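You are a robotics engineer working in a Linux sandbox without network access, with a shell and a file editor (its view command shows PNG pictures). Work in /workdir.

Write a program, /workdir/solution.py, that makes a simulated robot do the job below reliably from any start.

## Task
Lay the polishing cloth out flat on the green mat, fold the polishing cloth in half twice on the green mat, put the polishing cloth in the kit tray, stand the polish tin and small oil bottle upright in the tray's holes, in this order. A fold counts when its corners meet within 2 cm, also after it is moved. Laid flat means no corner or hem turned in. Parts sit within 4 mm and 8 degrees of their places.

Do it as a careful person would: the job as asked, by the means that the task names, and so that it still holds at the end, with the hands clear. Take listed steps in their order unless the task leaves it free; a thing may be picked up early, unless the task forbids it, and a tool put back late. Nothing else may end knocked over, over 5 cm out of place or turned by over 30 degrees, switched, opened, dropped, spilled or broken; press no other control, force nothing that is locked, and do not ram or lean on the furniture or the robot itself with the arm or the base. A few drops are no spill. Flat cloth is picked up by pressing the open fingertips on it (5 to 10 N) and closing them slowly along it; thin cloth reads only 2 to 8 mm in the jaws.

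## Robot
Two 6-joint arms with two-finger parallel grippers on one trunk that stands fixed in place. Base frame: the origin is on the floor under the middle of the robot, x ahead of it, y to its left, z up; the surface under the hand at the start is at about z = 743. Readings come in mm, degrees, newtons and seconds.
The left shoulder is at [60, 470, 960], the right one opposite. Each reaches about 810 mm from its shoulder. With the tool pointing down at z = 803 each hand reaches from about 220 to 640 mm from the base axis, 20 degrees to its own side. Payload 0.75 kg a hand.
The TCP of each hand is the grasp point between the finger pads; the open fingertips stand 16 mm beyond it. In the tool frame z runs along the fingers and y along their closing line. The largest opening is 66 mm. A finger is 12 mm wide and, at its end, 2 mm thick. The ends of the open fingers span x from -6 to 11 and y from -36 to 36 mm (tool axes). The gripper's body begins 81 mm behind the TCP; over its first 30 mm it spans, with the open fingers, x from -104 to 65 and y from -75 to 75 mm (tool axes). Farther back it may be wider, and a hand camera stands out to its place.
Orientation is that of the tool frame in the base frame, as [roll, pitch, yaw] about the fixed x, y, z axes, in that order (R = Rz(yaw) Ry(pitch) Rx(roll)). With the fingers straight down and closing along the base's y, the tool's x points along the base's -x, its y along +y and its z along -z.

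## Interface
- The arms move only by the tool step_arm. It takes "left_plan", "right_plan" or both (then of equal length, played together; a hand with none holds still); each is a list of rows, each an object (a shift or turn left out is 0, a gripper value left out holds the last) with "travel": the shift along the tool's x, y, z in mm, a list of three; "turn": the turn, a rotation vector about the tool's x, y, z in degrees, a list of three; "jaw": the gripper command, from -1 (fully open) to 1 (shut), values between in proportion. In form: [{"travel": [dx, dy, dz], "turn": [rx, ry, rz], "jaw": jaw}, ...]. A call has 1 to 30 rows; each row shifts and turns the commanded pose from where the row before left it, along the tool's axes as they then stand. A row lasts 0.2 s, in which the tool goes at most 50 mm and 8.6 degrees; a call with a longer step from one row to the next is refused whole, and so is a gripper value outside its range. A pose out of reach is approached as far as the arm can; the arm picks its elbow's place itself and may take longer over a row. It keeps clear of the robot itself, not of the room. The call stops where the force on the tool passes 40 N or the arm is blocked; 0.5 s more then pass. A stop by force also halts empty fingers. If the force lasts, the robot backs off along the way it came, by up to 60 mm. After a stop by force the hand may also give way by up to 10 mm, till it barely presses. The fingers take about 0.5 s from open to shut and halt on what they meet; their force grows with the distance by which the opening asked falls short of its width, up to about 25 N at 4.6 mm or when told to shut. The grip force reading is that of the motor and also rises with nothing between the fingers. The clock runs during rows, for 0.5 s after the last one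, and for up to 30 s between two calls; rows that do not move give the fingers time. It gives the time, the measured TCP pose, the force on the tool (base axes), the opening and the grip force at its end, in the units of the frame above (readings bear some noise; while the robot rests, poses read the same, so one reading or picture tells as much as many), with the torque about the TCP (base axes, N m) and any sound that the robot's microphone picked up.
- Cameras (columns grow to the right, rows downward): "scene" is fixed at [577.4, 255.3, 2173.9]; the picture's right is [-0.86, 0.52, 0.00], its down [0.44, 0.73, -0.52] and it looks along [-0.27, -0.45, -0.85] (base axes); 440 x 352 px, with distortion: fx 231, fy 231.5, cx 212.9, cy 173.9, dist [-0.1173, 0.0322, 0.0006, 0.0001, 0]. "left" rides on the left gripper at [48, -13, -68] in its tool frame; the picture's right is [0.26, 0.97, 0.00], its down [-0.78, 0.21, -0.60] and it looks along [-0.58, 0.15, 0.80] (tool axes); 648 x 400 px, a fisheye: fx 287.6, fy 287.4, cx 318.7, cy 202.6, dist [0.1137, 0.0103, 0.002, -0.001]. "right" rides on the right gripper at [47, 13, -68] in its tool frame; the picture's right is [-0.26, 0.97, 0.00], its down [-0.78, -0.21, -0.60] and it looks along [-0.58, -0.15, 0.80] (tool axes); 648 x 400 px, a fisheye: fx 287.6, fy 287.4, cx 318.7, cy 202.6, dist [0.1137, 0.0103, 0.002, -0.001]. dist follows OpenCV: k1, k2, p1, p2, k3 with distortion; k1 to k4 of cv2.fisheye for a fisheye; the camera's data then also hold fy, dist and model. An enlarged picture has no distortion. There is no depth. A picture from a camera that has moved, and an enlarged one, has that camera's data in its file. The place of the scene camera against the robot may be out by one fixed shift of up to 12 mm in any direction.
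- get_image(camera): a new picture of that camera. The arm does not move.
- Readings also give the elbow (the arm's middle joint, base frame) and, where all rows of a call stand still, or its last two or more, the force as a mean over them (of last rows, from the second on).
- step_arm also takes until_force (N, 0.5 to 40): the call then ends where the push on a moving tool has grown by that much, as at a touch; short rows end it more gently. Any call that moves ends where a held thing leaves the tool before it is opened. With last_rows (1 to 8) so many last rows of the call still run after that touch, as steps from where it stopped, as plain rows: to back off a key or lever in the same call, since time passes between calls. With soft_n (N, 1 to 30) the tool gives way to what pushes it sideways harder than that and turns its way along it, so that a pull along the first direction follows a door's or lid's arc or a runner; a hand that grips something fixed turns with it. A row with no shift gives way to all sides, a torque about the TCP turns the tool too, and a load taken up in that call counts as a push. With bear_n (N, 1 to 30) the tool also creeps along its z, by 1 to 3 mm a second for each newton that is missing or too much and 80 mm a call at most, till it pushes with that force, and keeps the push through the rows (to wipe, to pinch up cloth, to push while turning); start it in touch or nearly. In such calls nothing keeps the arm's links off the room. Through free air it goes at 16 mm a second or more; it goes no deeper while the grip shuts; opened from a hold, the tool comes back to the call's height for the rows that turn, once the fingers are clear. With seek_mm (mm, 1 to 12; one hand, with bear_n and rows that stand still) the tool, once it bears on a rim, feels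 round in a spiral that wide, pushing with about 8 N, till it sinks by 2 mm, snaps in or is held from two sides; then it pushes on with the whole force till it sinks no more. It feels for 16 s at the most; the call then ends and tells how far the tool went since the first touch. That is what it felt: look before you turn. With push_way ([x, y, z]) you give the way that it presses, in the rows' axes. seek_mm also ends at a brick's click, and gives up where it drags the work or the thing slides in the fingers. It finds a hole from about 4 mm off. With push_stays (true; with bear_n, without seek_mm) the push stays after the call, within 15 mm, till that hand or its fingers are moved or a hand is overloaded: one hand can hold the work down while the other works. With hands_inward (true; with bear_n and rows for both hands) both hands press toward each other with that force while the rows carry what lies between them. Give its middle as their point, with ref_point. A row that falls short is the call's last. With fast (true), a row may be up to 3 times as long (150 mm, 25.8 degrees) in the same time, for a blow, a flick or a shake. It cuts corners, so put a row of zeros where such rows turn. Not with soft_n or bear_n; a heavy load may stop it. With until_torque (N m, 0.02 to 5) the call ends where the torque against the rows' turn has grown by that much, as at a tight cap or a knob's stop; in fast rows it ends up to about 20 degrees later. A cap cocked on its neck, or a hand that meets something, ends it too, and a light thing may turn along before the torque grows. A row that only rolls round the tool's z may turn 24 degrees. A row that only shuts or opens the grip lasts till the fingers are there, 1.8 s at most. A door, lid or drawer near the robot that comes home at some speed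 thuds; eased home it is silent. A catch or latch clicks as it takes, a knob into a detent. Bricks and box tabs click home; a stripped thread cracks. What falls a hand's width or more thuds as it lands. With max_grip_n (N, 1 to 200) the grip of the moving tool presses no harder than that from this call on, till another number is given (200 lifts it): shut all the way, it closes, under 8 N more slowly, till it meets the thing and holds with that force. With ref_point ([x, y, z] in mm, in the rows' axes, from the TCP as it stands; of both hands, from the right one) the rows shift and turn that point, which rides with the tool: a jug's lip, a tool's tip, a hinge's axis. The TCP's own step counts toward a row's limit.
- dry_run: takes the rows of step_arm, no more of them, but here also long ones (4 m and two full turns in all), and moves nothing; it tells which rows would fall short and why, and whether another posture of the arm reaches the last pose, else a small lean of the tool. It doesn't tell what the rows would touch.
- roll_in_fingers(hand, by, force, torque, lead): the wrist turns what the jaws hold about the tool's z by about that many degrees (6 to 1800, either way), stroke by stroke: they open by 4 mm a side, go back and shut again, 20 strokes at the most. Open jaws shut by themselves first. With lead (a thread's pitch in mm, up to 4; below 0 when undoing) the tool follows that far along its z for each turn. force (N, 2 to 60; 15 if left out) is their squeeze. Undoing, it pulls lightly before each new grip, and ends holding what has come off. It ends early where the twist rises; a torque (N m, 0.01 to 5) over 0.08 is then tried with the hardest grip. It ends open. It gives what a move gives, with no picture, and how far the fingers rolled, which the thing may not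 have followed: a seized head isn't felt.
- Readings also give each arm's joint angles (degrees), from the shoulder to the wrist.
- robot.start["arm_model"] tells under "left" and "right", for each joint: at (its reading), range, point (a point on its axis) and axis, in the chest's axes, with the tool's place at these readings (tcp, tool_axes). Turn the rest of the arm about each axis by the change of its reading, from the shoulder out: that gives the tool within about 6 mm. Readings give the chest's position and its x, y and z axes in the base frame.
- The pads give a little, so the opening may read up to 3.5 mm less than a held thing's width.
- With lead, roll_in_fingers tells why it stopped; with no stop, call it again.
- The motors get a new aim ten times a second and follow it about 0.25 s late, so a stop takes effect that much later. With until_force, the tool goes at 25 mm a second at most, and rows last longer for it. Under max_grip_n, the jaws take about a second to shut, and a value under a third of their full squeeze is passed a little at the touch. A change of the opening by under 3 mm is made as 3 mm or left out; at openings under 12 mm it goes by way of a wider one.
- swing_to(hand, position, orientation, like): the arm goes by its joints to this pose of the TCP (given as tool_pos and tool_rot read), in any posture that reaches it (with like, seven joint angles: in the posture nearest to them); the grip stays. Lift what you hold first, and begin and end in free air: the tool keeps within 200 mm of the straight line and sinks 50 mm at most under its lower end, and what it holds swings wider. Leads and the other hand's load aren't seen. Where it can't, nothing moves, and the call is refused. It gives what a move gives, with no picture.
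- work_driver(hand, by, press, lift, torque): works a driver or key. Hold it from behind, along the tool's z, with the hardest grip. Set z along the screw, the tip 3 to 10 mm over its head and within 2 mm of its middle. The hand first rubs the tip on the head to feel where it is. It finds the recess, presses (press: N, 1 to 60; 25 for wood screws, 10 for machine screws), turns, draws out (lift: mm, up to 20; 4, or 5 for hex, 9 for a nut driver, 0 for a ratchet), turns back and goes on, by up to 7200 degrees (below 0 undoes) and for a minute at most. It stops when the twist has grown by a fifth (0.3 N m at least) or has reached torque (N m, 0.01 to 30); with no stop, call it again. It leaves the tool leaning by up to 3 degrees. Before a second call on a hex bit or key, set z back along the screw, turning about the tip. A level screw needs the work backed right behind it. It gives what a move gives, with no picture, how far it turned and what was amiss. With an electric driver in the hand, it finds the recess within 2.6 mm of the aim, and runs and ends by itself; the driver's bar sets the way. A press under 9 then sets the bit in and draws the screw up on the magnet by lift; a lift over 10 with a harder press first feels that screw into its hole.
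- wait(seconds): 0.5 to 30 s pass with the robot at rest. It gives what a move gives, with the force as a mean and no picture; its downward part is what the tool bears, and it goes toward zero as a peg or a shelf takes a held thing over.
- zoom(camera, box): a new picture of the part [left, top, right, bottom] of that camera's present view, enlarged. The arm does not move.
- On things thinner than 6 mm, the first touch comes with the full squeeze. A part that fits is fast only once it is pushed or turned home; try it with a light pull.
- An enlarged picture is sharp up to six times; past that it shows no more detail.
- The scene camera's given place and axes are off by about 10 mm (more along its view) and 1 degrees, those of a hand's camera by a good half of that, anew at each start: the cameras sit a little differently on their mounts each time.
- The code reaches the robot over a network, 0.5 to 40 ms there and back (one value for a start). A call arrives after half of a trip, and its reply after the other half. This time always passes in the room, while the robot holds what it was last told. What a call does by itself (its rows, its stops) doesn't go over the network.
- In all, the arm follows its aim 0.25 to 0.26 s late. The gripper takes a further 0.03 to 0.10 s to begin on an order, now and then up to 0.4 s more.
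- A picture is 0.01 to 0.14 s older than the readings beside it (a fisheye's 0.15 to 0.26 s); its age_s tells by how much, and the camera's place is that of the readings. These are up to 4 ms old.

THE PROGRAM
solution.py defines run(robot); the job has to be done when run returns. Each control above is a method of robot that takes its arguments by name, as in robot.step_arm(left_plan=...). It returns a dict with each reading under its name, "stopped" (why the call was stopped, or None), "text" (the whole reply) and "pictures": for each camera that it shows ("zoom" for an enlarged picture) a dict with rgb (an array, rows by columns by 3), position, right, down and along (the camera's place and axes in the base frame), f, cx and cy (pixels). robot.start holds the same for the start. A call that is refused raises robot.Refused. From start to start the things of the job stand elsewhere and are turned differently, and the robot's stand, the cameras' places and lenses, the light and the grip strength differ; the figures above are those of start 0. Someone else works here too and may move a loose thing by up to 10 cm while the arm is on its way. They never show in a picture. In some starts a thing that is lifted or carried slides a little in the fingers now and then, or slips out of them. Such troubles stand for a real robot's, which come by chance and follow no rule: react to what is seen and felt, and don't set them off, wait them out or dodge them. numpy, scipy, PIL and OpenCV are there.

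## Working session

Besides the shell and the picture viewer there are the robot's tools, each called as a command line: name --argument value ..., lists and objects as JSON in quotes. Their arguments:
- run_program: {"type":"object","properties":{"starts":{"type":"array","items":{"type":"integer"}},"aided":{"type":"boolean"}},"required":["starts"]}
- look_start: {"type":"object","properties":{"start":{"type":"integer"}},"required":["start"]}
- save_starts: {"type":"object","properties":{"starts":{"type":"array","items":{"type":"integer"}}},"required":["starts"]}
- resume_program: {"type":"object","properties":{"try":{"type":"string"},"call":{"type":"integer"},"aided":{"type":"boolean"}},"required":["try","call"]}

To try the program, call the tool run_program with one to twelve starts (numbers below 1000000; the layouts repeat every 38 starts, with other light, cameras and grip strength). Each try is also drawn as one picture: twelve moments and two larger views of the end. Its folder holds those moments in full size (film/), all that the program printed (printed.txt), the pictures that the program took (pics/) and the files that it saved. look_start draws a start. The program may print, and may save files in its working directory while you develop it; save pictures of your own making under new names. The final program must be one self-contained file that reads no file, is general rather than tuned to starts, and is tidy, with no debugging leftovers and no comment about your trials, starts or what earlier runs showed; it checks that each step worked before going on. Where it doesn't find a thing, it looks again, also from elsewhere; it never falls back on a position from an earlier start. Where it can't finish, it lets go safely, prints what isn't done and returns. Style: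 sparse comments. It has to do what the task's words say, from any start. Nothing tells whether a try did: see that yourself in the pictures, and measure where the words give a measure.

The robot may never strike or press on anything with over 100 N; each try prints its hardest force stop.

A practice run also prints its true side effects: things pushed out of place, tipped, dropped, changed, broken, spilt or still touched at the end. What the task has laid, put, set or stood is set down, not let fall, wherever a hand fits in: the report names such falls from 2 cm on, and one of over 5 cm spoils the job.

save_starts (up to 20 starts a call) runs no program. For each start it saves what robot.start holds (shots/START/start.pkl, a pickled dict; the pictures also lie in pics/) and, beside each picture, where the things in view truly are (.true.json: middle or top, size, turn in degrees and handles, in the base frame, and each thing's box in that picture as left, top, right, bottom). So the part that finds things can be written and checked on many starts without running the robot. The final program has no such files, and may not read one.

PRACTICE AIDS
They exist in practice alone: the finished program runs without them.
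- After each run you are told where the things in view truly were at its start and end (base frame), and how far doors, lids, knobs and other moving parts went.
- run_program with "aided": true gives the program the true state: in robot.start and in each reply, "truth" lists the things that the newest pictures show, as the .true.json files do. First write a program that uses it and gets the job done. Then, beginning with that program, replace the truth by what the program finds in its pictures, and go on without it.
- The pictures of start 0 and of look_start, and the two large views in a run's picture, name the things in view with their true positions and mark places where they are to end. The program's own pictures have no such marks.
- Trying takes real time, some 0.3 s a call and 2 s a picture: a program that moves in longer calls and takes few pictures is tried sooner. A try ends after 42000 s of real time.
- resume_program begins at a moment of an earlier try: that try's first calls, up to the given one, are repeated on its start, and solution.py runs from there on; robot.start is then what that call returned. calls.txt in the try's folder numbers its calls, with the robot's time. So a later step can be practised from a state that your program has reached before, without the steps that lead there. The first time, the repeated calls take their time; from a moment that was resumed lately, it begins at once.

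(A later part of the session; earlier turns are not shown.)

```bash
cd /workdir; cat dev/x41.py dev/e45.py; cat dev/hook.py; cat exp.sh build.sh
```

```text
def profile(W,P,tag=''):
    rig=W.rig; far=HANDS[int(W.side>0)]; rig.withdraw([OTHER[far]])
    c,ways=P.open_corner(heading(0),W.side); e=c-75*ways[0]
    for slant in (72,66,60):
        v=peek(rig,far,e,bearing(-ways[1]),slant,170,90)
        if v:
            u=v.project(np.array([at(c+25*ways[0],0),at(c-175*ways[0],0),at(e,45),at(e+15*ways[1],0)])); a=np.maximum(u.min(0),0).astype(int); b=u.max(0).astype(int)
            cv2.imwrite('peek%s.png'%tag,v.rgb[a[1]:b[1],a[0]:b[0],::-1]); return
def fm(v): return ' '.join('%3d'%round(x) for x in v)
def strip_layers(W):
    import re,ast
    ck=SPY.ck
    while 1:
        run,n=ck.split('/'); n=int(n[3:-4]); F=last=None
        for l in open('/workdir/runs/%s/log.txt'%run):
            m=re.match(r'\[(\d+) t\d+ r\d+\] (\w+) ?(.*)',l)
            if not m or int(m[1])>n: continue
            T=re.search(r'\[\[.*\]\]',m[3])
            if m[2]=='patch' and T: last=np.array(ast.literal_eval(T[0]),float)
            if m[2]=='CHECKPOINT' and m[3].strip()=='flat': F=last
        return flat_layers(W,F)
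def flat_layers(W,F):
    far=np.argsort(F[:,0])[2:]; near=np.argsort(F[:,0])[:2]; A,B=far[np.argsort(-F[far,1])],near[np.argsort(-F[near,1])]; i=int(W.side>0); return [A[i],B[i],B[1-i],A[1-i]]
def rec(W,L,tag,turn):
    rig=W.rig; SPY.get_image(camera='scene'); D=SPY.truth()[L]; M=norm(D[:,None]-D).max(); z=D[:,2].copy(); D=D-rig.arms[HANDS[int(W.side>0)]].pose[:3,3]; a=D[:,:2]@heading(turn); b=-W.side*(D[:,:2]@heading(turn+90))
    if tag in('end','strip','tray'): a-=a.mean(); b-=b.mean()
    else: z=-D[:,2]
    s='%-5s %s | %s | %s M%.0f %s'%(tag,fm(a),fm(b),fm(z),M,gaps_() if tag=='hang' else ''); print(s); log('REC',s)
def profile(W,P,tag=''):
    rig=W.rig; far=HANDS[int(W.side>0)]; rig.withdraw([OTHER[far]])
    c,ways=P.open_corner(heading(0),W.side); e=c-75*ways[0]
    for slant in (72,66,60):
        v=peek(rig,far,e,bearing(-ways[1]),slant,170,90)
        if v:
            u=v.project(np.array([at(c+25*ways[0],0),at(c-175*ways[0],0),at(e,45),at(e+15*ways[1],0)])); a=np.maximum(u.min(0),0).astype(int); b=u.max(0).astype(int)
            cv2.imwrite('peek%s.png'%tag,v.rgb[a[1]:b[1],a[0]:b[0],::-1]); return
def fm(v): return ' '.join('%3d'%round(x) for x in v)
def strip_layers(W):
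    import re,ast
    ck=SPY.ck
    while 1:
        run,n=ck.split('/'); n=int(n[3:-4]); F=last=None
        for l in open('/workdir/runs/%s/log.txt'%run):
            m=re.match(r'\[(\d+) t\d+ r\d+\] (\w+) ?(.*)',l)
            if not m or int(m[1])>n: continue
            T=re.search(r'\[\[.*\]\]',m[3])
            if m[2]=='patch' and T: last=np.array(ast.literal_eval(T[0]),float)
            if m[2]=='CHECKPOINT' and m[3].strip()=='flat': F=last
        return flat_layers(W,F)
def flat_layers(W,F):
    far=np.argsort(F[:,0])[2:]; near=np.argsort(F[:,0])[:2]; A,B=far[np.argsort(-F[far,1])],near[np.argsort(-F[near,1])]; i=int(W.side>0); return [A[i],B[i],B[1-i],A[1-i]]
def rec(W,L,tag,turn):
    rig=W.rig; SPY.get_image(camera='scene'); D=SPY.truth()[L]; M=norm(D[:,None]-D).max(); z=D[:,2].copy(); D=D-rig.arms[HANDS[int(W.side>0)]].pose[:3,3]; a=D[:,:2]@heading(turn); b=-W.side*(D[:,:2]@heading(turn+90))
    if tag in('end','strip','tray'): a-=a.mean(); b-=b.mean()
    else: z=-D[:,2]
    s='%-5s %s | %s | %s M%.0f %s'%(tag,fm(a),fm(b),fm(z),M,gaps_() if tag=='hang' else ''); print(s); log('REC',s)
def cycle_(W,K,P,rng):
    rig=W.rig; V=rng.integers(0,2,2); log('variant','A'+''.join(c[v] for c,v in zip(('fF','hH'),V)))
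    f=W.folds[0]; P=W.lay_fold(W.take_crease(P,f),f); checkpoint(rig,'strip',P=P)
    if mis(True)>15: return
    f=W.folds[1]._replace(hang=[135,125][V[0]]); W.FIN=[8,18][V[0]]; W.HOLD=[4.5,5.2][V[1]]
    g=W.take_crease(P,f); W.deepen(); P=W.lay_fold(g,f)
    checkpoint(rig,'packet',P=P,tray=K.tray); M=mis(); profile(W,P,'%d'%SPY.n)
    if M>24: return
    K.locate_tray(); W.attempt(W.pack,P,K.tray)
    P=W.in_tray(K.tray); c,ways=P.open_corner(heading(90),W.side); rig.inspect('right',box_of(c,[30,30]),42); checkpoint(rig,'packed',P=P,tray=K.tray)
    if SPY.n<LAST: W.bite=HEM; W.unpack(P,K.tray)
LAST=400
_sv=ClothWork.survey
def sv(s):
    if SPY.n>LAST+170 and traceback.extract_stack()[-2].name=='spread': raise Failure('enough')
    return _sv(s)
ClothWork.survey=sv
@guarded
def run(robot):
    global SNAP
    SNAP=False
    rig=begin(robot); rig.calibrate(); K=KitWork(rig); K.locate(TIN,BOTTLE); K.locate_tray(); W=ClothWork(rig); W.TRIES=10
    rng=np.random.default_rng(int(robot.start['left_tool_pos'][0]*10))
    while SPY.n<LAST+25:
      try:
        P=W.spread(); checkpoint(rig,'flat',P=P); W.attempt(cycle_,W,K,P,rng)
      except Failure as e: log('FAILURE',e); break
    rig.withdraw()

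# ======== development hooks (never part of the final program)
import pickle, time, os, sys, traceback
np.set_printoptions(precision=1,suppress=True,linewidth=200)
class Spy:
    def __init__(s,robot):
        s.r=robot; s.start=robot.start; s.Refused=robot.Refused; s.last=dict(robot.start); s.n=0; s.f=open('log.txt','w'); s.t0=time.time(); s.rig=None; s.mat=None
        os.makedirs('v',exist_ok=True); s.note_truth(robot.start)
    def note_truth(s,r):
        for t in r.get('truth',[]):
            if t['name']=='green mat': s.mat=np.array(t['top'])
            if t['name']=='kit tray' and 'top' in t and s.mat is None: s.mat=np.array(t['top'])+[79,385,-2]
    def __getattr__(s,name):
        def f(**k):
            try: r=getattr(s.r,name)(**k)
            except s.Refused as e: s.log('STOP refused',name,e); raise
            s.n+=1; s.last.update(r); s.note_truth(r)
            if name in('get_image','zoom'): s.pic=list(r['pictures'].values())[0]
            if r.get('stopped'): s.log('STOP',name,r['stopped'][:60])
            if 'out of reach' in r.get('text',''): s.log('STOP short',r['text'].split('out of reach')[1][30:130])
            return r
        return f
    def log(s,*a): print('[%d t%.0f r%.0f]'%(s.n,s.last.get('clock',0),time.time()-s.t0),*a,file=s.f,flush=True)
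    def truth(s,name='polishing cloth',key='own_corners'):
        for t in s.last.get('truth',[]):
            if t['name']==name and key in t:
                v=np.array(t[key]); return v-s.mat if v.ndim and v.shape[-1]==3 and key!='size' else v
SPY=None
def log(*a): SPY.log(*a)
def _dump(kind,hand,view):
    p={k:v for k,v in SPY.pic.items() if k!='rgb'}
    cv2.imwrite('v/%04d_%s.png'%(SPY.n,hand),view.rgb[...,::-1])
    pickle.dump(dict(p=p,pose=view.pose,cast=view.cast,hand=hand,kind=kind,truth=SPY.last.get('truth'),mat=SPY.mat,arms={h:(a.pose,a.gap,a.eye) for h,a in SPY.rig.arms.items()},stack=[f.name for f in traceback.extract_stack()[-7:-2]]),open('v/%04d_%s.pkl'%(SPY.n,hand),'wb'))
_look,_zoom=Rig.look,Rig.zoom
def look_(self,hand,*a,**k):
    arm=self.arms[hand]; before=arm.pose@arm.eye; n=len(self.calibration.shots[hand]); tip=np.linalg.inv(arm.eye)
    v=_look(self,hand,*a,**k); _dump('look',hand,v)
    d=((v.pose-before)@tip)[:3,3]
    if VERB or norm(d)>3 and n>6: log('look',hand,'learnt' if len(self.calibration.shots[hand])>n else 'NOT learnt',d)
    return v
def zoom_(self,hand,*a,**k):
    v=_zoom(self,hand,*a,**k); _dump('zoom',hand,v); return v
Rig.look,Rig.zoom=look_,zoom_
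VERB=False
def checkpoint(rig,tag,**extra):
    d={k:v for k,v in rig.__dict__.items() if k!='robot'}
    pickle.dump((d,SPY.n,SPY.mat,SPY.start,extra),open('ck_%d.pkl'%SPY.n,'wb')); log('CHECKPOINT',tag)
def begin(robot,ck=None):
    global SPY
    SPY=Spy(robot)
    if ck is None: rig=Rig(SPY); extra={}
    else:
        d,SPY.n,SPY.mat,SPY.start,extra=_Un(open('/workdir/runs/'+ck,'rb')).load()
        rig=Rig.__new__(Rig); rig.__dict__.update(d); rig.robot=SPY
        for a in rig.arms.values():
            if not hasattr(a,'posture'): a.posture=list(robot.start.get(a.hand+'_joint angles',SPY.start[a.hand+'_joint angles']))
            if not hasattr(a,'low'): a.low=np.maximum(a.limits[:,0]+4,[-120,-30,32,-100,14,-168]); a.high=np.minimum(a.limits[:,1]-2,[120,70,165,100,124,168])
            if not hasattr(a,'bias'): a.bias=np.zeros(6); a.command=a.command-a.SAG*a.burden(a.goal); a.lead=np.sign(a.lead)
    SPY.rig=rig; SPY.extra=extra
    return rig
class _Un(pickle.Unpickler):
    def find_class(s,m,n): return globals()[n] if n in globals() and isinstance(globals()[n],type) and not m.startswith(('numpy','scipy')) else super().find_class(m,n)
import types as _t
_m=_t.ModuleType('devmod'); sys.modules['devmod']=_m
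for _k,_v in list(globals().items()):
    if isinstance(_v,type) and _v.__module__==Rig.__module__ and _v is not Rig: _v.__module__='devmod'; setattr(_m,_k,_v)
Rig.__module__='devmod'; _m.Rig=Rig
def snap(tag='',c=(0,0,60),half=(270,270,80)):
    """scene zoom for my own eyes"""
    p=SPY.start['pictures']['scene']; T=SPY.rig.arms['left'].base@camera_frame(p)
    u=Lens(p).pixels(apply(np.linalg.inv(T),np.array(c)+np.array(list(itertools.product((-1,1),repeat=3)))*half))
    m=u.mean(0); u=m+(u-m)*.72
    r=SPY.zoom(camera='scene',box=[int(x) for x in (*np.maximum(u.min(0),0),*np.minimum(u.max(0),[440,352]))])
    os.makedirs('s',exist_ok=True); cv2.imwrite('s/%04d_%s.png'%(SPY.n,tag),r['pictures']['zoom']['rgb'][...,::-1])
    t=SPY.truth()
    log('snap',tag,None if t is None else t.astype(int).tolist(),SPY.truth(key='lies_open'),'gaps',[a.gap for a in SPY.rig.arms.values()])
def true_things(rig):
    for t in SPY.start.get('truth',[]):
        if 'foot_top_z' in t and t['name'] in('polish tin','small oil bottle'): rig.things[t['name']]=((np.array(t['centre'])-SPY.mat)[:2],np.array(t['size'][:2])/2,t['foot_top_z'][1]-743)
    rig.things['tray']=(np.array([-40,-385.]),np.array([143,104.]),27)
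def guarded(f):
    def run(robot):
        try: f(robot)
        except Exception as e:
            log(traceback.format_exc()); print('EXC',repr(e)[:200])
    return run
def traced(cls,name,fmt=None):
    f=getattr(cls,name)
    def g(self,*a,**k):
        r=f(self,*a,**k); log('fold' if name[:4]=='fold' else name,fmt(self,r,*a) if fmt else r); return r
    setattr(cls,name,g)
def gaps_(): return [a.gap for a in SPY.rig.arms.values()]
def yt(T): return T[:3,3].astype(int).tolist(),int(bearing(-T[:2,0])),int(np.degrees(np.arccos(-T[2,2])))
traced(ClothWork,'pinch',lambda s,r,P,*a:(r,gaps_(),[(h[0],*yt(T)) for h,T in P.items()],'W'+''.join(str(len(w)) for w in a[1].values())))
traced(ClothWork,'lay_out',lambda s,r,*a:(r,int(a[-1]),int(s.bar[4]),gaps_()))
traced(ClothWork,'trail')
traced(Rig,'jaws',lambda s,r,H,*a:[(h[0],(s.arms[h].pose-s.arms[h].target)[:3,3],s.arms[h].force.round(),s.arms[h].gap,SPY.last[h+'_grip_force']) for h in H])
def ps(P): return 'u%.2f'%P.unevenness,P.sides.round(),'b',P.blunt.round(),'r%.0f s%.0f a%.2f k%.0f'%(P.ragged,P.stray,P.area/CLOTH**2,P.skew),(P.hemmed*100).round()
_send=Rig.send
def send_(self,joints,*a,**k):
    r=_send(self,joints,*a,**k)
    with open('send.pkl','ab') as f:
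        for h in joints:
            m=self.arms[h]; pickle.dump(dict(n=SPY.n,h=h,cmd=m.command,q=m.joints,goal=m.goal,lead=m.lead,F=m.force,gap=m.gap,T=m.target,P=m.pose,stop=r,rows=np.array(joints[h]),by=[x.name for x in traceback.extract_stack()[-7:-1]]),f)
    return r
Rig.send=send_
_pi=Patch.__init__
def pi_(s,*a,**k): _pi(s,*a,**k); t=SPY.truth(); s.sheets[0].view.rgb.shape[:2]!=(400,648) and log('patch',*ps(s),None if t is None else t.astype(int).tolist(),SPY.truth(key='lies_open'))
Patch.__init__=pi_
_rel=ClothWork.release
def rel_(s,hands,*a,**k):
    if SNAP:
        for h in hands: s.rig.look(h,False)
    return _rel(s,hands,*a,**k)
ClothWork.release=rel_; SNAP=True
_feas=Rig.feasible
def feas_(s,poses,slack=0.0):
    ok=_feas(s,poses,slack)
    if slack and not np.all(ok):
        J={h:s.arms[h].solve(T) for h,T in poses.items()}; i=np.argmin(ok)
        log('INFEASIBLE rows',np.flatnonzero(~ok),'of',len(ok),'apart %.0f'%s.apart(J).min(),[(h,T[i,:3,3],J[h][i],'m%.0f r%.0f'%(s.arms[h].margin(T).min(),s.room(h,J[h]).min())) for h,T in poses.items()])
    return ok
Rig.feasible=feas_
_cl=climb; QS=[0]
def climb(*a): r=_cl(*a); QS.append(round(float(r[1]),2)); return r
def tf(part):
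    t=SPY.truth(part.name,'centre'); return None if t is None else (t-[0,0,part.height/2],SPY.truth(part.name,'tilt'))
traced(Part,'find',lambda s,r,*a:(s.name,r,QS[-1],tf(s)))
_ft=fit_tray
def fit_tray(*a): r=_ft(*a); log('tray',r[0][:2,3],'%.1f q%.2f'%(bearing(r[0][:2,0]),r[1])); return r
traced(Rig,'settle',lambda s,r,h,T,*a:(s.arms[h].pose-T)[:3,3])
traced(Rig,'seek',lambda s,r,h:(s.arms[h].pose[:3,3],SPY.last['text'][:300]))
for _n in('grasp','carry','set_down','insert'): traced(KitWork,_n,lambda s,r,h,*a:(h,r,s.arms[h].gap,s.arms[h].pose[:3,3],s.arms[h].force))
traced(KitWork,'seated')
traced(ClothWork,'find_edge',lambda s,r,h,g,*w:(h,r-g)); traced(ClothWork,'pack',lambda s,r,*a:r)
traced(ClothWork,'unpack'); traced(ClothWork,'stroke')
import glob
def run_no(): return max(int(os.path.basename(d)[:3]) for d in glob.glob('/workdir/runs/[0-9]*') if os.path.exists(d+'/film.png'))+1
def peek(rig,hand,point,yaw,slant,dist=200,half=45):
    arm=rig.arms[hand]; point=at(point,3)
    for dy in (0,10,-10,20,-20,30,-30):
        for row in (90,60,120):
            T=rig.viewpoint(hand,point,dist,yaw+dy,slant,row)
            if rig.feasible({hand:T}) and T[2,3]>28:
                rig.swing({hand:T},{hand:FULL_GAP}); return rig.zoom(hand,rig.look(hand),np.vstack([ring_of(point,half,z) for z in(0,15)]))
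    log('nopeek',yaw,slant)
_pause=Rig.pause
def pause_(s,t):
    _pause(s,t)
    if t==1.0 and 'truth' in SPY.start:
        SPY.get_image(camera='scene'); C=SPY.truth(); l,r=(a.pose[:3,3] for a in s.arms.values()); b=unit((l-r)[:2])
        if C is not None: C=C-(l+r)/2; log('hang',np.c_[C[:,:2]@-perp(b),C[:,:2]@b,C[:,2]].round().astype(int).tolist(),'dz %.0f'%(l-r)[2],gaps_())
Rig.pause=pause_
def rebuild(robot,s):
    global SPY
    SPY=Spy(robot); SPY.start=pickle.load(open('/workdir/shots/%d/start.pkl'%s,'rb')); rig=SPY.rig=Rig(SPY); SPY.get_image(camera='scene'); rig.pause(.5); rig.anchor(HANDS)
    c=rig.calibration; c.state[:2]=(-SPY.mat[:2]-c.STAND[:2])/300; c.assign(c.state); rig.calibrate(); K=KitWork(rig); K.locate(TIN,BOTTLE); K.locate_tray(); return rig
_bo=ClothMap.border
def bo_(s,p,i,r):
    v=_bo(s,p,i,r)
    if r==40: log('shorts',None if v is None else round(3.5-v,1))
    return v
ClothMap.border=bo_
def resume(robot,pat='1[0-9][0-9]'):
    import re
    best=[]
    for f in glob.glob('/workdir/runs/%s_*/log.txt'%pat):
        for l in open(f):
            m=re.match(r'\[(\d+) t(\d+) r\d+\] CHECKPOINT',l)
            if m and abs(int(m[2])-robot.start['clock'])<3 and os.path.exists(f[:-7]+'ck_%s.pkl'%m[1]):
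                ck='%s/ck_%s.pkl'%(f.split('/')[-2],m[1]); d=_Un(open('/workdir/runs/'+ck,'rb')).load()[0]
                best.append((sum(np.abs(np.array(a.posture)-robot.start[h+'_joint angles']).sum() for h,a in d['arms'].items()) if 'left_joint angles' in robot.start else abs(int(m[2])-robot.start['clock']),ck))
    rig=begin(robot,min(best)[1]); log('RESUMED',min(best)); SPY.ck=min(best)[1]; SPY.get_image(camera='scene'); log('patch',SPY.truth().astype(int).tolist()); return rig
def mis(strip=False):
    C=SPY.truth(); C=C[:,:2] if strip else C; d=np.sort(norm(C[:,None]-C),1); return d[:,1].max() if strip else d.max()
def note(tag): SPY.get_image(camera='scene'); log('at_'+tag,SPY.truth().tolist())
#!/bin/bash
# exp.sh file: solution.py = parts + hooks + experiment
cd /workdir; ./build.sh && cat dev/full.py dev/hook.py $1 > solution.py && python3 -m py_compile solution.py
#!/bin/bash
# joins the parts into dev/full.py
cd /workdir
python3 - <<'P'
import glob
open('dev/full.py','w').write('\n\n'.join(open(f).read() for f in sorted(glob.glob('src/*.py'))))
P
python3 -m py_compile dev/full.py
```

```bash
cd /workdir; cat src/e_clothsight.py; cat dev/t106.py dev/t134.py dev/t130.py
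```

```text
# ---------------------------------------------------------------- seeing the cloth

def hem_share(over_red, over_blue, cloth):
    """From 0 to 1, how far colours lie toward the hem's from any blend of the cloth's and the mat's."""
    if not cloth.any():
        return np.zeros_like(over_red)
    colours = unit(np.exp(-np.stack([over_red, np.zeros_like(over_red), over_blue], -1)))
    normal = unit(np.cross(np.median(colours[cloth], 0), np.exp(-np.insert(MAT_CHROMA, 1, 0))))
    return np.clip((colours @ normal.astype(np.float32) - 0.035) / 0.06, 0, 1)


class ClothMap:
    """A view laid onto the mat's plane at 1 mm a pixel, with the cloth and its hem marked."""

    HALF = 360
    LEVEL = 2.0

    def __init__(self, view, centre=(0, 0)):
        self.view = view
        self.origin = np.round(centre[:2]) - self.HALF
        places = np.moveaxis(np.mgrid[:2 * self.HALF, :2 * self.HALF], 0, -1) + self.origin
        pixels = view.project(np.dstack([places, np.full(places.shape[:2], self.LEVEL)])).astype(np.float32)
        layers = np.dstack([view.over_red, view.over_blue, view.light]).astype(np.float32)
        over_red, over_blue, self.light = cv2.split(cv2.remap(layers, pixels, None, cv2.INTER_LINEAR))
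        warm = (over_blue - over_red > 0.72) & (over_red < 0.1) & (self.light > 2.9)
        yellow = warm & (over_blue > 0.85) & (over_red > -0.35)
        wood = grow(shrink((over_blue + 0.8 * over_red < 0.43) & (over_red < -0.05), 3), 3)
        labels, count = ndimage.label(warm & ~wood & grow(yellow, 9))
        votes = np.bincount(labels[yellow], minlength=count + 1)
        self.cloth = (votes > max(150, 0.02 * votes.max()))[labels]
        self.bare = ~self.cloth & (self.light > 2.9) & ((over_red > 0.3) | (self.light > 4.3))
        self.area = self.cloth.sum()
        self.hem = hem_share(over_red, over_blue, self.cloth) * grow(self.cloth, 1)

    def sample(self, layer, points):
        index = np.moveaxis(np.asarray(points) - self.origin, -1, 0)
        return ndimage.map_coordinates(np.asarray(layer, np.float32), index, order=1)

    def points(self):
        return np.argwhere(self.cloth) + self.origin

    def outline(self):
        """The outline at 1 mm steps, anticlockwise, with its inward normals."""
        contours, _ = cv2.findContours(self.cloth.astype(np.uint8), cv2.RETR_EXTERNAL, cv2.CHAIN_APPROX_NONE)
        ring = max(contours, key=cv2.contourArea)[:, 0, ::-1].astype(np.float32)
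        ring = ring if cv2.contourArea(ring, True) > 0 else ring[::-1]
        ring = ndimage.gaussian_filter1d(ring, 1.2, axis=0, mode="wrap")
        run = np.r_[0, np.cumsum(norm(np.diff(ring, axis=0)))]
        ring = np.stack([np.interp(np.arange(run[-1]), run, c) for c in ring.T], 1) + self.origin
        return ring, perp(unit(np.roll(ring, -4, 0) - np.roll(ring, 4, 0)))

    def edges(self):
        """The points of the outline that have bare ground beside them, with their inward normals."""
        if self.area < 500:
            return np.zeros((2, 0, 2))
        ring, normals = self.outline()
        free = self.sample(self.bare, ring - 5 * normals) > 0.5
        return ring[free], normals[free]

    def border(self, point, inward, reach):
        """How far inward of a point the edge runs that faces this way near it; or None."""
        ring, normals = self.edges()
        depths = (ring - point) @ inward
        near = (np.abs((ring - point) @ perp(inward)) < 14) & (np.abs(depths) < reach) & (normals @ inward > 0.75)
        return np.median(depths[near]) if near.sum() > 8 else None

    def corner(self, guess, ways, reach):
        """The corner near a guess whose hems run along these two ways; or None."""
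        for span in (reach + 20, 24):
            offsets = [self.border(guess + span * other, way, reach) for way, other in (ways, ways[::-1])]
            if None in offsets:
                return None
            guess = guess + np.dot(offsets, ways)
        return guess

    def tips(self, guess, ways):
        """Where layers end near a guess, in a corner that points out along two ways.

        Gives the top layer's corner, then the outermost points of all layers along either way."""
        labels, _ = ndimage.label(shrink(self.cloth & (self.hem < 0.5), 1))
        top = grow(labels == 1 + np.argmax(np.bincount(labels.ravel(), minlength=2)[1:]), 1)
        tips = []
        for mask, mix, hem in ((top, (1, 1), 5.5), (self.cloth, (3, 1), -1.5), (self.cloth, (1, 3), -1.5)):
            points, way = np.argwhere(mask) + self.origin, unit(mix @ ways)
            points = points[norm(points - guess) < 55]
            if not len(points):
                raise Failure("the cloth's corners were not seen")
            tips.append(points[points @ way > (points @ way).max() - 1.2].mean(0) + hem * way)
        return np.array(tips)


class Spots:
    """Places along a map's outline, graded by how likely a pinch there takes one hem alone."""

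    PITCH = 4

    def __init__(self, sheet, other):
        self.sheet = sheet
        self.openness = min(sheet.area, other.area) / CLOTH ** 2
        ring, inward = sheet.outline()
        depths = np.arange(1, 5)[:, None, None]

        def nearby(values, size=13):
            return ndimage.uniform_filter1d(values.astype(float), size, mode="wrap")

        def angle(near, far):
            ahead, behind = (np.roll(ring, far * s, 0) - np.roll(ring, near * s, 0) for s in (-1, 1))
            return (bearing(behind) - bearing(ahead)) % 360

        hem = sheet.sample(sheet.hem, ring + depths * inward).max(0)
        bare = sheet.sample(sheet.bare, ring - (2 * depths + 4) * inward).mean(0)
        creases = np.clip(np.hypot(*np.gradient(blur(sheet.light, 1.0))) / 0.06 - 0.5, 0, 1)
        flaws = sheet.sample(np.where(sheet.cloth, np.maximum(sheet.hem, creases), 1),
                             ring + np.arange(8, 24, 2)[:, None, None] * inward).mean(0)
        raised = cKDTree(other.outline()[0]).query(ring)[0]
        grade = nearby(hem) * nearby(bare) * np.exp(-3 * nearby(flaws) - ((angle(0, 12) - 178) / 50) ** 2)
        grade *= (0.25 + 0.75 * np.exp(-(nearby(raised) / 5) ** 2)) * (1 - nearby(other.sample(other.bare, ring + 5 * inward)))
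        corner = nearby(hem, 41) * np.exp(-((angle(4, 18) - 88) / 30) ** 2)
        notch = np.clip((angle(2, 14) - 200) / 70, 0, 0.85)
        self.points, self.inward, self.hem, self.grade, self.corner, self.notch = (
            a[::self.PITCH] for a in (ring, inward, nearby(hem, 5), grade, corner, notch))

    def hold(self, index, sense):
        """A spot and the way inward; or the corner just behind it, and also the way along the hem."""
        point, inward = self.points[index], self.inward[index]
        ways = np.array([inward, -sense * perp(inward)])
        behind = self.corner.take(index - sense * np.arange(13), mode="wrap")
        beside = self.grade.take(index - sense * (np.argmax(behind) - 7), mode="wrap")
        cornered = behind.max() > 0.4 and beside > 0.5 * self.grade[index]
        corner = self.sheet.corner(point - np.argmax(behind) * self.PITCH * ways[1], ways, 10) if cornered else None
        return (point, ways[:1]) if corner is None else (corner, ways)

    def runs(self):
        """Pairs of spots that may share a hem: their indices, their distance along it, and their worth."""
        count = len(self.points)
        first = np.arange(count)[:, None]
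        steps = np.arange(min(count // 2, 380 // self.PITCH))
        last = (first + steps) % count
        hem = np.cumsum(self.hem[last], 1) / (steps + 1)
        breaks = np.roll(np.maximum.accumulate(np.maximum(self.corner, self.notch)[last] * (steps > 2), 1), 2, 1)
        length = np.broadcast_to(steps * self.PITCH, last.shape)
        worth = np.interp(length, [90, 200, 245, 270, 310, 380], [0, 0.6, 0.8, 1, 1, 0.6])
        worth *= np.abs(hem) ** 1.5 * (1 - breaks) * np.sqrt(np.abs(self.grade[first] * self.grade[last]))
        worth *= np.minimum(norm(self.points[last] - self.points[first]) / (length + 1), 1) ** (14 * max(self.openness - 0.27, 0))
        return np.broadcast_to(first, last.shape).ravel(), last.ravel(), length.ravel(), worth.ravel()


class Patch:
    """The cloth as a four-sided patch, from maps that share their origin."""

    def __init__(self, sheets):
        whole = copy.copy(sheets[0])
        whole.cloth = np.any([sheet.cloth for sheet in sheets], 0)
        whole.cloth &= ~np.any([shrink(sheet.bare, 1) for sheet in sheets], 0)
        whole.hem = np.max([sheet.hem for sheet in sheets], 0)
        ring, inward = whole.outline()
        box = cv2.boxPoints(cv2.minAreaRect(ring.astype(np.float32)))
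        self.corners = box[np.argsort(bearing(box - box.mean(0)))].astype(float)
        for _ in range(2):
            nearest = np.argmin(self.depths(ring), 1)
            if np.bincount(nearest, minlength=4).min() > 20:
                lines = np.array([cv2.fitLine(ring[nearest == side].astype(np.float32), cv2.DIST_L1, 0, 0.01, 0.01)[:, 0]
                                  for side in range(4)], float)
                lines = np.c_[perp(lines[:, :2]), -(perp(lines[:, :2]) * lines[:, 2:]).sum(1)]
                meets = np.cross(np.roll(lines, 1, 0), lines)
                if np.abs(meets[:, 2]).min() > 0.7:
                    self.corners = meets[:, :2] / meets[:, 2:]
        self.sheets = sheets
        self.ring = ring
        self.centre = self.corners.mean(0)
        self.middles = (np.roll(self.corners, -1, 0) + self.corners) / 2
        self.middles += np.diag(self.depths(ring[cKDTree(ring).query(self.middles)[1]]))[:, None] * self.inward
        self.sides = norm(np.roll(self.corners, -1, 0) - self.corners)
        self.skew = np.subtract(*norm(self.corners[:2] - self.corners[2:]))
        self.area = whole.cloth.sum()
        tips = np.array([self.depths(ring[near])[:, [k, k - 1]] for k, near in enumerate(cKDTree(ring).query(self.corners, 56)[1])])
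        self.blunt = (tips.sum(2).min(1) - tips.min(1).sum(1)) / np.sqrt(2)
        self.ragged = np.abs(self.depths(ring).min(1)).max()
        hem = whole.sample(whole.hem, ring + np.arange(0, 6)[:, None, None] * inward).max(0) > 0.4
        self.hemmed = np.bincount(nearest, hem, 4) / (np.bincount(nearest, minlength=4) + 1e-9)
        marks = np.any([shrink(sheet.cloth, 4) & (sheet.hem > 0.7) for sheet in sheets], 0)
        strays = np.sort(self.depths(np.argwhere(whole.cloth & marks) + whole.origin).min(1))
        self.stray = strays[-15] if len(strays) > 15 else 0.0

    @property
    def inward(self):
        return perp(unit(np.roll(self.corners, -1, 0) - self.corners))

    def hem_ends(self, way):
        """For each hand, its corner of the side that faces this way, and the ways inward and along the side."""
        side = np.argmin(self.inward @ way)
        corners = dict(zip(HANDS, sorted(self.corners[[side, side - 3]], key=lambda corner: -corner[1])))
        return corners, {hand: np.array([self.inward[side], unit(corners[OTHER[hand]] - corners[hand])]) for hand in HANDS}

    def depths(self, points):
        """How far inside each of the sides the points lie."""
        return ((points[:, None] - self.corners) * self.inward).sum(-1)

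    @property
    def unevenness(self):
        """Below 1 if the cloth lies open with no corner or hem turned in."""
        return max((CLOTH - self.sides.min()) / 14, self.blunt.max() / 6.5, self.ragged / 14,
                   (1 - self.hemmed.min()) / 0.4, self.stray / 13)

    def open_corner(self, way, side):
        """Where the four corners of the twice folded cloth lie, and the ways out: from the last crease, and aside."""
        onward = self.inward[np.argmax(self.inward @ way)]
        ways = np.array([onward, -side * perp(onward)])
        return self.corners[np.argmax(self.corners @ ways.sum(0))], ways


def tips_in_space(sheets, corner, ways):
    """The tips of ClothMap.tips with their heights, from two maps."""
    tips = np.array([sheet.tips(corner, ways) for sheet in sheets])
    eyes = np.array([sheet.view.pose[:3, 3] for sheet in sheets])[:, None]
    slopes = (eyes[..., :2] - tips) / eyes[..., 2:]
    apart, spread = tips[0] - tips[1], slopes[1] - slopes[0]
    heights = np.clip((apart * spread).sum(1) / norm(spread) ** 2, 0, 40)[:, None]
    return np.c_[(tips + heights * slopes).mean(0), heights + ClothMap.LEVEL]
# hanging folds: per cycle, skew, gaps, hang offsets, strip offsets, packet stagger
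from off import *
import re,ast
def cycles(f):
    out=[]; last=None; c=None
    for l in open(f):
        m=re.match(r'\[(\d+) t\d+ r\d+\] (\w+) ?(.*)',l)
        if not m: continue
        n,k,r=m.groups(); T=re.search(r'\[\[.*\]\]',r)
        if k=='patch' and T: last=np.array(ast.literal_eval(T[0]),float)
        if k=='CHECKPOINT' and r.strip()=='flat': c=dict(flat=last,n=int(n),hang=[],gaps=[],var='',ns={},open=True); out.append(c); continue
        if c is None: continue
        if k[:3]=='at_' or k=='lengths': c[k]=np.array(ast.literal_eval(r))
        if k=='variant': c['var']=r
        if k=='CHECKPOINT': c[r.strip()]=last; c['ns'][r.strip()]=int(n)
        if k=='hang': c['hang'].append(np.array(ast.literal_eval(T[0]),float)); c['gaps'].append(ast.literal_eval(re.findall(r'\[[\d., ]+\]',r)[-1]))
    return out
def fm(v): return ' '.join('%3d'%round(x) for x in v)
def order(C0):
    far=np.argsort(C0[:,0])[2:]; near=np.argsort(C0[:,0])[:2]
    return far[np.argsort(-C0[far,1])],near[np.argsort(-C0[near,1])]
if __name__=='__main__':
  R=[]
  for f in sorted(sum([glob.glob('/workdir/runs/%s*/log.txt'%p) for p in sys.argv[1].split(',')],[])):
    if not glob.glob(f[:-7]+'ck_*'): continue
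    run=f.split('/')[-2]; m=1 if rig_of(run).front[1]>0 else -1
    for c in cycles(f):
        C0=c['flat']; A,B=order(C0); s='%s %-8s %4d m%+d k%3.0f '%(c['var'],run.replace('start',''),c['n'],m,norm(C0[A[0]]-C0[B[1]])-norm(C0[A[1]]-C0[B[0]]))
        if len(c['hang'])>1: H=c['hang'][0]; s+='g%.1f %.1f h'%tuple(c['gaps'][0])+fm(H[B,2]-H[A,2])
        if 'strip' in c:
            C=c['strip']; u=unit((C[B[0]]-C[B[1]])[:2]); d=C[A]-C[B]; s+=' |x'+fm(-d[:,:2]@perp(u))+' y'+fm(d[:,:2]@u)+' z'+fm(d[:,2])+' S%3.0f'%norm(d).max()
        if 'packet' in c:
            C=c['packet']; b=c['var'][:1]=='B'; i=int((m>0)!=b); L=[A[i],B[i],B[1-i],A[1-i]]; D=C[L]; t=0 if b else 20*m; E=D[:,:2]-D[:,:2].mean(0)
            s+=' |g%.1f %.1f '%tuple(c['gaps'][-1])+fm(E@heading(t))+' :'+fm(E@heading(t+90)*(m if b else -m))+' :'+fm(D[:,2])+' M%3.0f'%norm(D[:,None]-D).max()
            if 'packed' in c: D=c['packed'][L]; s+=' |'+fm(D[:,1]-D[:,1].mean())+' T%3.0f'%norm(D[:,None]-D).max()
        R.append(s)
  print('\n'.join(sorted(R)))
from off import *
F=[f for p in sys.argv[1:] for f in sorted(glob.glob('/workdir/runs/%s*/peek*.png'%p))]
show([cv2.imread(f)[::-1,::-1] for f in F],min(3,len(F)),520,200,[f.split('/')[-2]+' '+f.split('peek')[-1][:-4] for f in F])
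from off import *
F=[f for p in sys.argv[1:] for f in files(p+'*','look') if meta(f)['stack'][-1] in('run','trial')]
ims=[load(f).rgb[60:400,120:520,::-1] for f in F]
for p in sys.argv[1:]:
  for f in glob.glob('/workdir/runs/%s*/peek*.png'%p): ims.append(cv2.imread(f)); F.append(f)
show(ims,4,400,340,[f.split('/')[-3][:3]+f.split('/')[-1] for f in F])
```

```bash
cd /workdir/dev; python3 t106.py 129; cat t132.py; python3 t132.py 129 2>&1 | tail -20
```

```text
AFH 129_13    161 m+1 k  1 g2.0 2.0 h  2  -1 |x  3  -1 y  0   1 z  6   3 S  7 |g4.8 5.4  -7   1   4   2 :  5   3  -6  -1 :  2   3   6  12 M 16 | -4   3   6  -6 T 17
AFH 129_2     230 m-1 k -6 g2.2 2.2 h -2   0 |x -1   2 y -4  -1 z 12   1 S 13 |g4.5 4.8  -5   1   1   3 :  0   0   0  -1 :  1   1   3   6 M  9 | -1   3   4  -6 T 14
AFH 129_52    479 m+1 k  6 g2.1 2.1 h  2  -2 |x  4   4 y  3   5 z  3   7 S  9 |g5.2 4.9 -26  -4  15  16 :  4  -7  -9  11 :  3   1   1  23 M 47
AFH 129_70    453 m+1 k -6 g2.2 2.2 h -1   0 |x -1   2 y -1   0 z 10   6 S 10 |g4.9 4.3 -42 -42  43  42 : 42  38 -45 -35 :  2   1   1  14 M122
AFh 129_2     566 m-1 k  5 g2.2 2.2 h  1  -4 |x  3   1 y  5   1 z  4   0 S  7 |g4.8 4.2 -12   8   7  -3 : 13 -11  -6   3 :  1   1   4   1 M 31
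AFh 129_20    141 m-1 k  4 g2.0 2.0 h  3  -3 |x  2   0 y  3   3 z  5   4 S  6 |g4.3 4.7 -10   5  11  -7 :  7  -5  -6   4 :  1   1   1  11 M 25
AFh 129_45    403 m+1 k  1 g1.9 1.9 h  0  -3 |x  1   1 y  0   2 z  2   1 S  2 |g4.4 5.5 -26  -7  20  13 : 11   8 -14  -4 :  8   8   1   9 M 54
AFh 129_63    231 m-1 k  6 g2.1 2.2 h  4  -1 |x  2   2 y  0   1 z  1   1 S  2 |g4.3 4.1 -10   1  10  -1 : 10  -2  -8   1 :  6   6   5   9 M 26
AFh 129_63    429 m-1 k -3 g2.1 2.1 h -4  -3 |x  0  -1 y  0   2 z 11  10 S 11 |g4.2 4.8  -1   4   0  -3 : -4  -6   7   3 :  1   2   5  20 M 21 |  0   4   2  -7 T 20
AfH 129_13    383 m+1 k -4 g2.0 2.0 h -1   1 |x  4   3 y -7  -3 z  1   2 S  8 |g5.1 5.1  -8 -26   4  30 : 76  71 -78 -69 :  4   7   1   1 M155
AfH 129_41    135 m-1 k  8 g2.2 2.2 h -1  -2 |x  0   0 y  3   5 z  6   3 S  7 |g5.0 4.7  -9   7   7  -5 :  5  -5  -3   2 :  1   1  13  10 M 21 | -8   8   7  -6 T 23
AfH 129_41    408 m-1 k -2 g2.2 2.2 h  2   4 |x  5   2 y -4   1 z  8   7 S 10 |g6.5 4.3 -18 -30  55  -7 : 69 -60 -76  67 :  1   1   7  12 M162
AfH 129_45    122 m+1 k -4 g1.9 1.9 h  2  -3 |x  1  -2 y -2   0 z  4   2 S  5 |g5.2 4.8 -12   7   9  -4 :  4  -4  -7   7 :  1   2   5   9 M 24
AfH 129_52    145 m+1 k-10 g2.1 2.1 h  1  -1 |x  2   0 y -7  -6 z  2   4 S  8 |g4.5 4.2  17 -56  43  -4 : 32 -50 -32  49 :  1   1   1   4 M112
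AfH 129_64    434 m-1 k -0 g2.1 2.1 h  0   4 |x  1   2 y  3  -1 z  2   2 S  4 |g5.0 5.5  -7  -1   5   2 :  1   1  -6   3 :  1   1   1   5 M 14 | -4   2   6  -6 T 19
Afh 129_20    460 m-1 k  7 g2.0 2.0 h  4   0 |x  2   1 y  4   3 z  9   1 S 10 |g4.3 4.7 -12   8  10  -6 :  7 -15  -2   9 :  1   5   3   2 M 29
Afh 129_64    185 m-1 k -6 g2.1 1.9 h -1   3 |x -2   4 y  1   0 z  4   3 S  5 |g4.8 4.6  -7  -1   5   2 :  1   2  -6   4 :  1   2   1   8 M 13 | -2   3   6  -8 T 27
Afh 129_70    126 m+1 k  2 g2.2 2.3 h  3  -2 |x  4  -2 y -1   0 z  1   1 S  4 |g4.5 4.5  -8   0   3   5 :  2   0  -2   0 :  1   1   6   7 M 15 |  0   5   6 -12 T 22
from t106 import *
for f in sorted(sum([glob.glob('/workdir/runs/%s*/log.txt'%p) for p in '109,114,117'.split(',')],[])):
    run=f.split('/')[-2]
    if not glob.glob(f[:-7]+'ck_*'): continue
    m=1 if rig_of(run).front[1]>0 else -1
    for j,c in enumerate(cycles(f)):
        if 'packet' not in c or c['var'][:1]=='B' or len(c['hang'])<4 or 'H' in c['var'] or 's' in c['var']: continue
        A,B=order(c['flat']); i=int(m>0); L=[A[i],B[i],B[1-i],A[1-i]]; D=c['packet'][L]; E=D[:,:2]-D[:,:2].mean(0); M=norm(D[:,None]-D).max()
        if M>50: continue
        H=c['hang'][3][L]; H0=c['hang'][2][L]
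        print('%-8s'%run.replace('start',''),'x',fm(H[:,0]),'y',fm(-m*H[:,1]),'z',fm(-H0[:,2]),'|',fm(-H[:,2]),'| end',fm(E@heading(20*m)),':',fm(D[:,2]),'M%d'%M)
114_11   x  51  67  62  79 y  82  92  95  88 z 123 130 112 110 | 124 133 115 112 | end -10  10  -1   1 :   8   2   4  10 M21
114_13   x  -2   0  -2  20 y  77  53  69  72 z 139 164 135 134 | 139 164 135 133 | end -13  17  -3  -2 :   1   1   1  12 M37
114_14   x  12  13  19  38 y  82  83  71  79 z 139 138 155 128 | 138 136 155 124 | end  -7  -5  19  -7 :   3   4   1  18 M32
114_32   x   8  13  25  23 y  73  71  68  73 z 144 140 144 137 | 140 135 141 131 | end  -5  -2   6   0 :   1   1   2   3 M11
114_36   x -16  -4  10  14 y  81  81  77  86 z 133 142 142 127 | 132 142 141 125 | end  -4   3   6  -5 :   1   2   3   8 M13
114_36   x   5  19  16  24 y  71  74  86  92 z 137 147 133 129 | 134 146 129 127 | end  -6   8  -1   0 :   9  10  13  19 M14
114_5    x  -5  -6  17  22 y  81  87  81  88 z 135 139 133 125 | 134 138 134 124 | end  -7   0   6   2 :   1   1  15  14 M22
114_5    x   1 -14  -4   7 y  58  38  69  70 z 139 157 137 139 | 138 157 136 138 | end -13  16  -3  -1 :   6   1   1   5 M38
114_8    x   9  22  18  36 y  89  89  72  85 z 122 122 145 123 | 121 122 145 123 | end -18  -8  22   4 :   2   8   1   3 M46
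114_8    x -10 -13  11  19 y  82  80  71  79 z 114 134 128 127 | 112 130 123 124 | end -27   6  10  11 :   6   5   3   9 M41
117_42   x -18   2   7  12 y  82  73  83  88 z 133 149 130 129 | 128 150 128 128 | end -11  12  -3   2 :   2   1   8  10 M27
117_42   x  -4  16   7   5 y  76  51  66  69 z 140 146 143 133 | 144 151 145 136 | end  -8   9   2  -2 :   1  11   4   3 M27
117_45   x -13  -5  19  17 y  82  76  69  76 z 137 138 150 136 | 135 137 150 135 | end  -9  -2  12  -1 :   1   2   7  16 M24
117_56   x  -6   2  17  15 y  75  63  61  73 z 140 139 142 125 | 138 137 139 121 | end  -4   4   8  -8 :   3   1   3   4 M18
117_64   x  12  15  22  25 y  79  86  70  91 z 142 143 155 139 | 136 137 151 131 | end -10  -4  14   0 :   2   4   2   8 M29
117_64   x  -4  -9  -5  -1 y  75  68  65  67 z 136 149 143 136 | 135 150 144 136 | end -10   6   6  -2 :   4   1   3   6 M20
117_64   x -12 -13  14   6 y  69  72  59  73 z 139 137 151 136 | 140 141 153 136 | end -10  -5  16  -1 :   1   1   8   4 M30
117_66   x  -5  -2   2  25 y  77  75  66  77 z 142 141 156 137 | 142 142 157 134 | end  -7  -4  13  -2 :   1   3   2  16 M21
117_66   x -49 -53 -10  -1 y -27 -33 -92 -85 z 184 184 184 183 | 180 179 180 180 | end  -5  -8   5   8 :   6   1   1  21 M43
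117_66   x -10  13  25  36 y  75  73  74  72 z 135 132 133 116 | 135 129 133 114 | end  -4   3   9  -8 :   1   1   9  23 M25
```

```bash
cd /workdir/runs; for x in "13 410 450" "52 170 202" "70 480 518" "41 436 474"; do set -- $x; echo == $1; awk -v a=$2 -v b=$3 '{n=substr($1,2)+0; if(n>=a&&n<=b) print}' 129_start$1/log.txt | grep -v "find_edge\|look " | cut -c1-210 | sed 's/array//g; s/  */ /g' | tail -13; done
```

```text
== 13
[412 t622 r1512] patch u11.91 [163. 332. 159. 325.] b [1. 2. 6. 5.] r5 s11 a0.50 k3 [100. 100. 100. 3.] [[116, -141, 7], [113, -138, 5], [114, 188, 2], [118, 181, 3]] 0.5
[412 t622 r1512] CHECKPOINT strip
[419 t633 r1530] jaws [('l', ([ 2.7, -2.8, 2.7]), ([-2., 3., 7.]), 29.6, 0.1), ('r', ([-1.1, -0.8, 1.5]), ([-7., -8., 10.]), 29.9, 0.1)]
[420 t636 r1548] STOP step_arm stopped in row 8 (right hand): the held thing left the tool;
[423 t639 r1566] jaws [('l', ([0.3, 0.4, 0.3]), ([-2., 2., 0.]), 2.0, 9.5), ('r', ([ 0. , -0.3, 0.2]), ([11., 12., 0.]), 2.4, 15.2)]
[424 t640 r1571] pinch (None, [2.0, 2.4], [('l', [-23, 23, 4], 0, 36), ('r', [114, 23, 2], 0, 11)], 'W11')
[426 t643 r1576] jaws [('l', ([ 1.3, 0.8, -1.9]), ([-1., 3., 1.]), 26.2, 0.0), ('r', ([1.1, 1.3, 3.5]), ([ 7., 8., -3.]), 26.2, 0.1)]
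[428 t646 r1592] jaws [('l', ([ 2. , 0.6, -0.8]), ([-2., 6., 3.]), 5.1, 0.1), ('r', ([-0.9, -1.9, -3.1]), ([-4., -4., 3.]), 5.1, 0.0)]
[431 t651 r1612] hang [[-86, 51, -168], [-82, 68, -167], [81, 69, -168], [76, 42, -168]] dz 1 [5.1, 5.1]
[434 t657 r1621] hang [[-225, -70, -156], [-242, -63, -153], [-202, 82, -159], [-179, 72, -159]] dz 1 [5.1, 5.1]
[448 t679 r1654] patch u12.68 [157. 148. 185. 198.] b [11. 2. 4. 23.] r29 s15 a0.26 k-8 [98. 11. 20. 88.] [[12, -52, 4], [-7, -53, 7], [-29, 97, 1], [-2, 98, 1]] 0.26
[448 t679 r1654] CHECKPOINT packet
== 52
[170 t266 r524] patch u11.58 [164. 333. 164. 328.] b [1. 4. 5. 3.] r4 s9 a0.52 k-2 [100. 100. 100. 4.] [[119, 148, 1], [120, -179, 2], [120, -185, 6], [121, 141, 3]] 0.51
[170 t266 r524] CHECKPOINT strip
[177 t277 r538] jaws [('l', ([ 1.7, -1.2, 2.5]), ([-5., 9., 10.]), 29.7, 0.2), ('r', ([-0.1, 0.6, 1.3]), ([-7., -9., 6.]), 30.1, 0.0)]
[179 t282 r563] jaws [('l', ([ 4.5, -1.2, 2.9]), ([0., 2., 4.]), 2.1, 18.5), ('r', ([-0.4, 1.4, 1.1]), ([8., 9., 6.]), 2.1, 26.8)]
[180 t283 r567] pinch (None, [2.1, 2.1], [('l', [-21, -17, 5], 0, 42), ('r', [115, -18, 2], 0, 11)], 'W11')
[182 t286 r573] jaws [('l', ([ 2.2, 3. , -0.6]), ([ 3., -10., -5.]), 26.2, 0.1), ('r', ([0.1, 3.8, 6.6]), ([ 7., 7., -3.]), 26.2, 0.2)]
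[184 t289 r582] jaws [('l', ([3. , 1.7, 0.2]), ([-2., 7., 3.]), 4.5, 0.4), ('r', ([-2.5, 1.8, 0. ]), ([-8., -8., 2.]), 4.5, 1.2)]
[187 t295 r597] hang [[42, -35, -171], [-56, -3, -171], [-6, -77, -147], [9, -69, -146]] dz -3 [4.5, 4.2]
[190 t300 r614] hang [[19, 16, -161], [-82, 32, -159], [-13, -72, -150], [4, -64, -148]] dz -6 [4.5, 4.2]
[200 t321 r647] patch u10.66 [177. 197. 177. 197.] b [15. 33. 5. 10.] r58 s47 a0.22 k-0 [73. 97. 0. 0.] [[181, 65, 1], [82, 48, 1], [178, -4, 1], [165, -27, 4]] 0.23
[200 t321 r647] CHECKPOINT packet
== 70
[482 t756 r1847] patch u11.65 [165. 326. 163. 330.] b [2. 2. 4. 2.] r3 s7 a0.51 k6 [100. 100. 100. 5.] [[67, -138, 7], [66, 186, 11], [67, 187, 1], [65, -138, 1]] 0.5
[482 t756 r1847] CHECKPOINT strip
[489 t768 r1863] jaws [('l', ([ 2.6, -1.3, 3.4]), ([-0., -3., 6.]), 30.0, 0.1), ('r', ([-2. , 0.3, 1.5]), ([-2., -2., 8.]), 30.0, 0.1)]
[491 t774 r1901] jaws [('l', ([ 4.3, -0.4, 3.2]), ([-1., 2., 5.]), 2.5, 19.7), ('r', ([-1.8, 0.2, 1.8]), ([-1., -1., 4.]), 3.2, 16.0)]
[492 t774 r1908] pinch (None, [2.5, 3.1], [('l', [-76, 23, 5], 0, 42), ('r', [61, 26, 2], 0, 11)], 'W11')
[494 t777 r1916] jaws [('l', ([ 1.8, 2.7, -0.8]), ([ 4., -12., -5.]), 26.5, 0.0), ('r', ([0.3, 2.8, 7.3]), ([ 6., 6., -3.]), 26.1, 0.1)]
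[496 t780 r1926] jaws [('l', ([3.8, 0.5, 1.4]), ([-2., 6., 2.]), 5.1, 0.4), ('r', ([-4.5, -1.3, -1.9]), ([-5., -6., 2.]), 4.4, 0.6)]
[499 t785 r1945] hang [[-74, 21, -156], [88, 38, -149], [91, 38, -159], [-73, 24, -159]] dz -2 [4.9, 4.3]
[502 t791 r1966] hang [[-91, 25, -145], [-23, 130, -139], [-23, 134, -150], [-91, 28, -150]] dz -2 [4.9, 4.3]
[516 t813 r2002] patch u12.98 [182. 157. 144. 166.] b [ 4. 10. 12. 3.] r11 s13 a0.24 k-27 [ 7. 100. 100. 3.] [[42, 80, 2], [95, 181, 14], [92, 191, 1], [41, 84, 1]] 0.24
[516 t813 r2002] CHECKPOINT packet
== 41
[441 t702 r1668] jaws [('l', ([0.1, 0.9, 1.1]), ([-5., 6., 11.]), 29.9, 0.0), ('r', ([2.4, 1.1, 3. ]), ([-2., -3., 9.]), 29.5, 0.0)]
[442 t706 r1691] STOP step_arm stopped in row 10 (left hand): the held thing left the tool;
[445 t709 r1708] jaws [('l', ([ 0. , -0.5, 0.6]), ([-3., 4., 0.]), 2.2, 33.0), ('r', ([ 0.7, -1.6, -0.2]), ([2., 9., 0.]), 2.2, 32.6)]
[446 t710 r1713] pinch (None, [2.2, 2.2], [('l', [70, -59, 2], 0, 11), ('r', [-65, -59, 4], 0, 36)], 'W11')
[448 t712 r1720] jaws [('l', ([ 0.2, -3.2, 1.6]), ([ 5., -6., -4.]), 26.3, 0.1), ('r', ([ 1.6, -7.4, -3.3]), ([ 4., 12., -4.]), 26.3, 0.0)]
[450 t716 r1735] jaws [('l', ([-0.4, -2.7, -3.7]), ([-1., 1., 3.]), 6.5, 13.2), ('r', ([ 3.5, -2.7, -0.5]), ([ 0., -0., 3.]), 5.8, 7.4)]
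[451 t718 r1743] STOP step_arm stopped in row 4 (right hand): the held thing left the tool;
[456 t724 r1766] hang [[-40, 2, -167], [43, -10, -162], [14, 79, -135], [-11, 78, -129]] dz -3 [6.8, 4.3]
[459 t730 r1790] hang [[-73, -49, -159], [-8, -25, -154], [10, 84, -130], [-9, 83, -124]] dz 4 [6.5, 4.3]
[472 t750 r1841] patch u12.01 [230. 256. 161. 158.] b [ 3. 13. 4. 2.] r28 s35 a0.34 k-108 [ 36. 99. 100. 3.] [[37, -159, 1], [111, -203, 7], [102, -48, 12], [92, -42, 1]] 0.32
[472 t750 r1841] CHECKPOINT packet
```

```bash
cd /workdir/runs; for d in 11[89]_* 12[0-8]_*; do echo "== $d"; grep -h "REC\|variant" $d/log.txt | cut -d']' -f2- | cut -c1-110; done | head -90; ls /workdir/dev/e4*.py -t | head
```

```text
== 118_start42
== 119_start70
== 120_start42
== 121_start42
== 122_start42
== 123_start70
== 124_start42
== 125_start42
== 126_start42
== 127_start42
 REC hang  -18   2  11  20 |  12  13  10  19 | 130 142 138 133 M38 [4.6, 5.3]
 REC end    -6   2   2   2 |   0   1  -2   2 |   2   1   8  10 M11 
== 128_start42
 REC hang   -8  -3   2   7 |  25  15   7  20 | 118 152 136 122 M36 [7.1, 5.3]
 REC end   -19  17   6  -5 |  14  -3 -11   0 |   2   1  10  12 M40 
/workdir/dev/e45.py
/workdir/dev/e44.py
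/workdir/dev/e43.py
/workdir/dev/e42.py
/workdir/dev/e41.py
/workdir/dev/e40.py
/workdir/dev/e4.py
```

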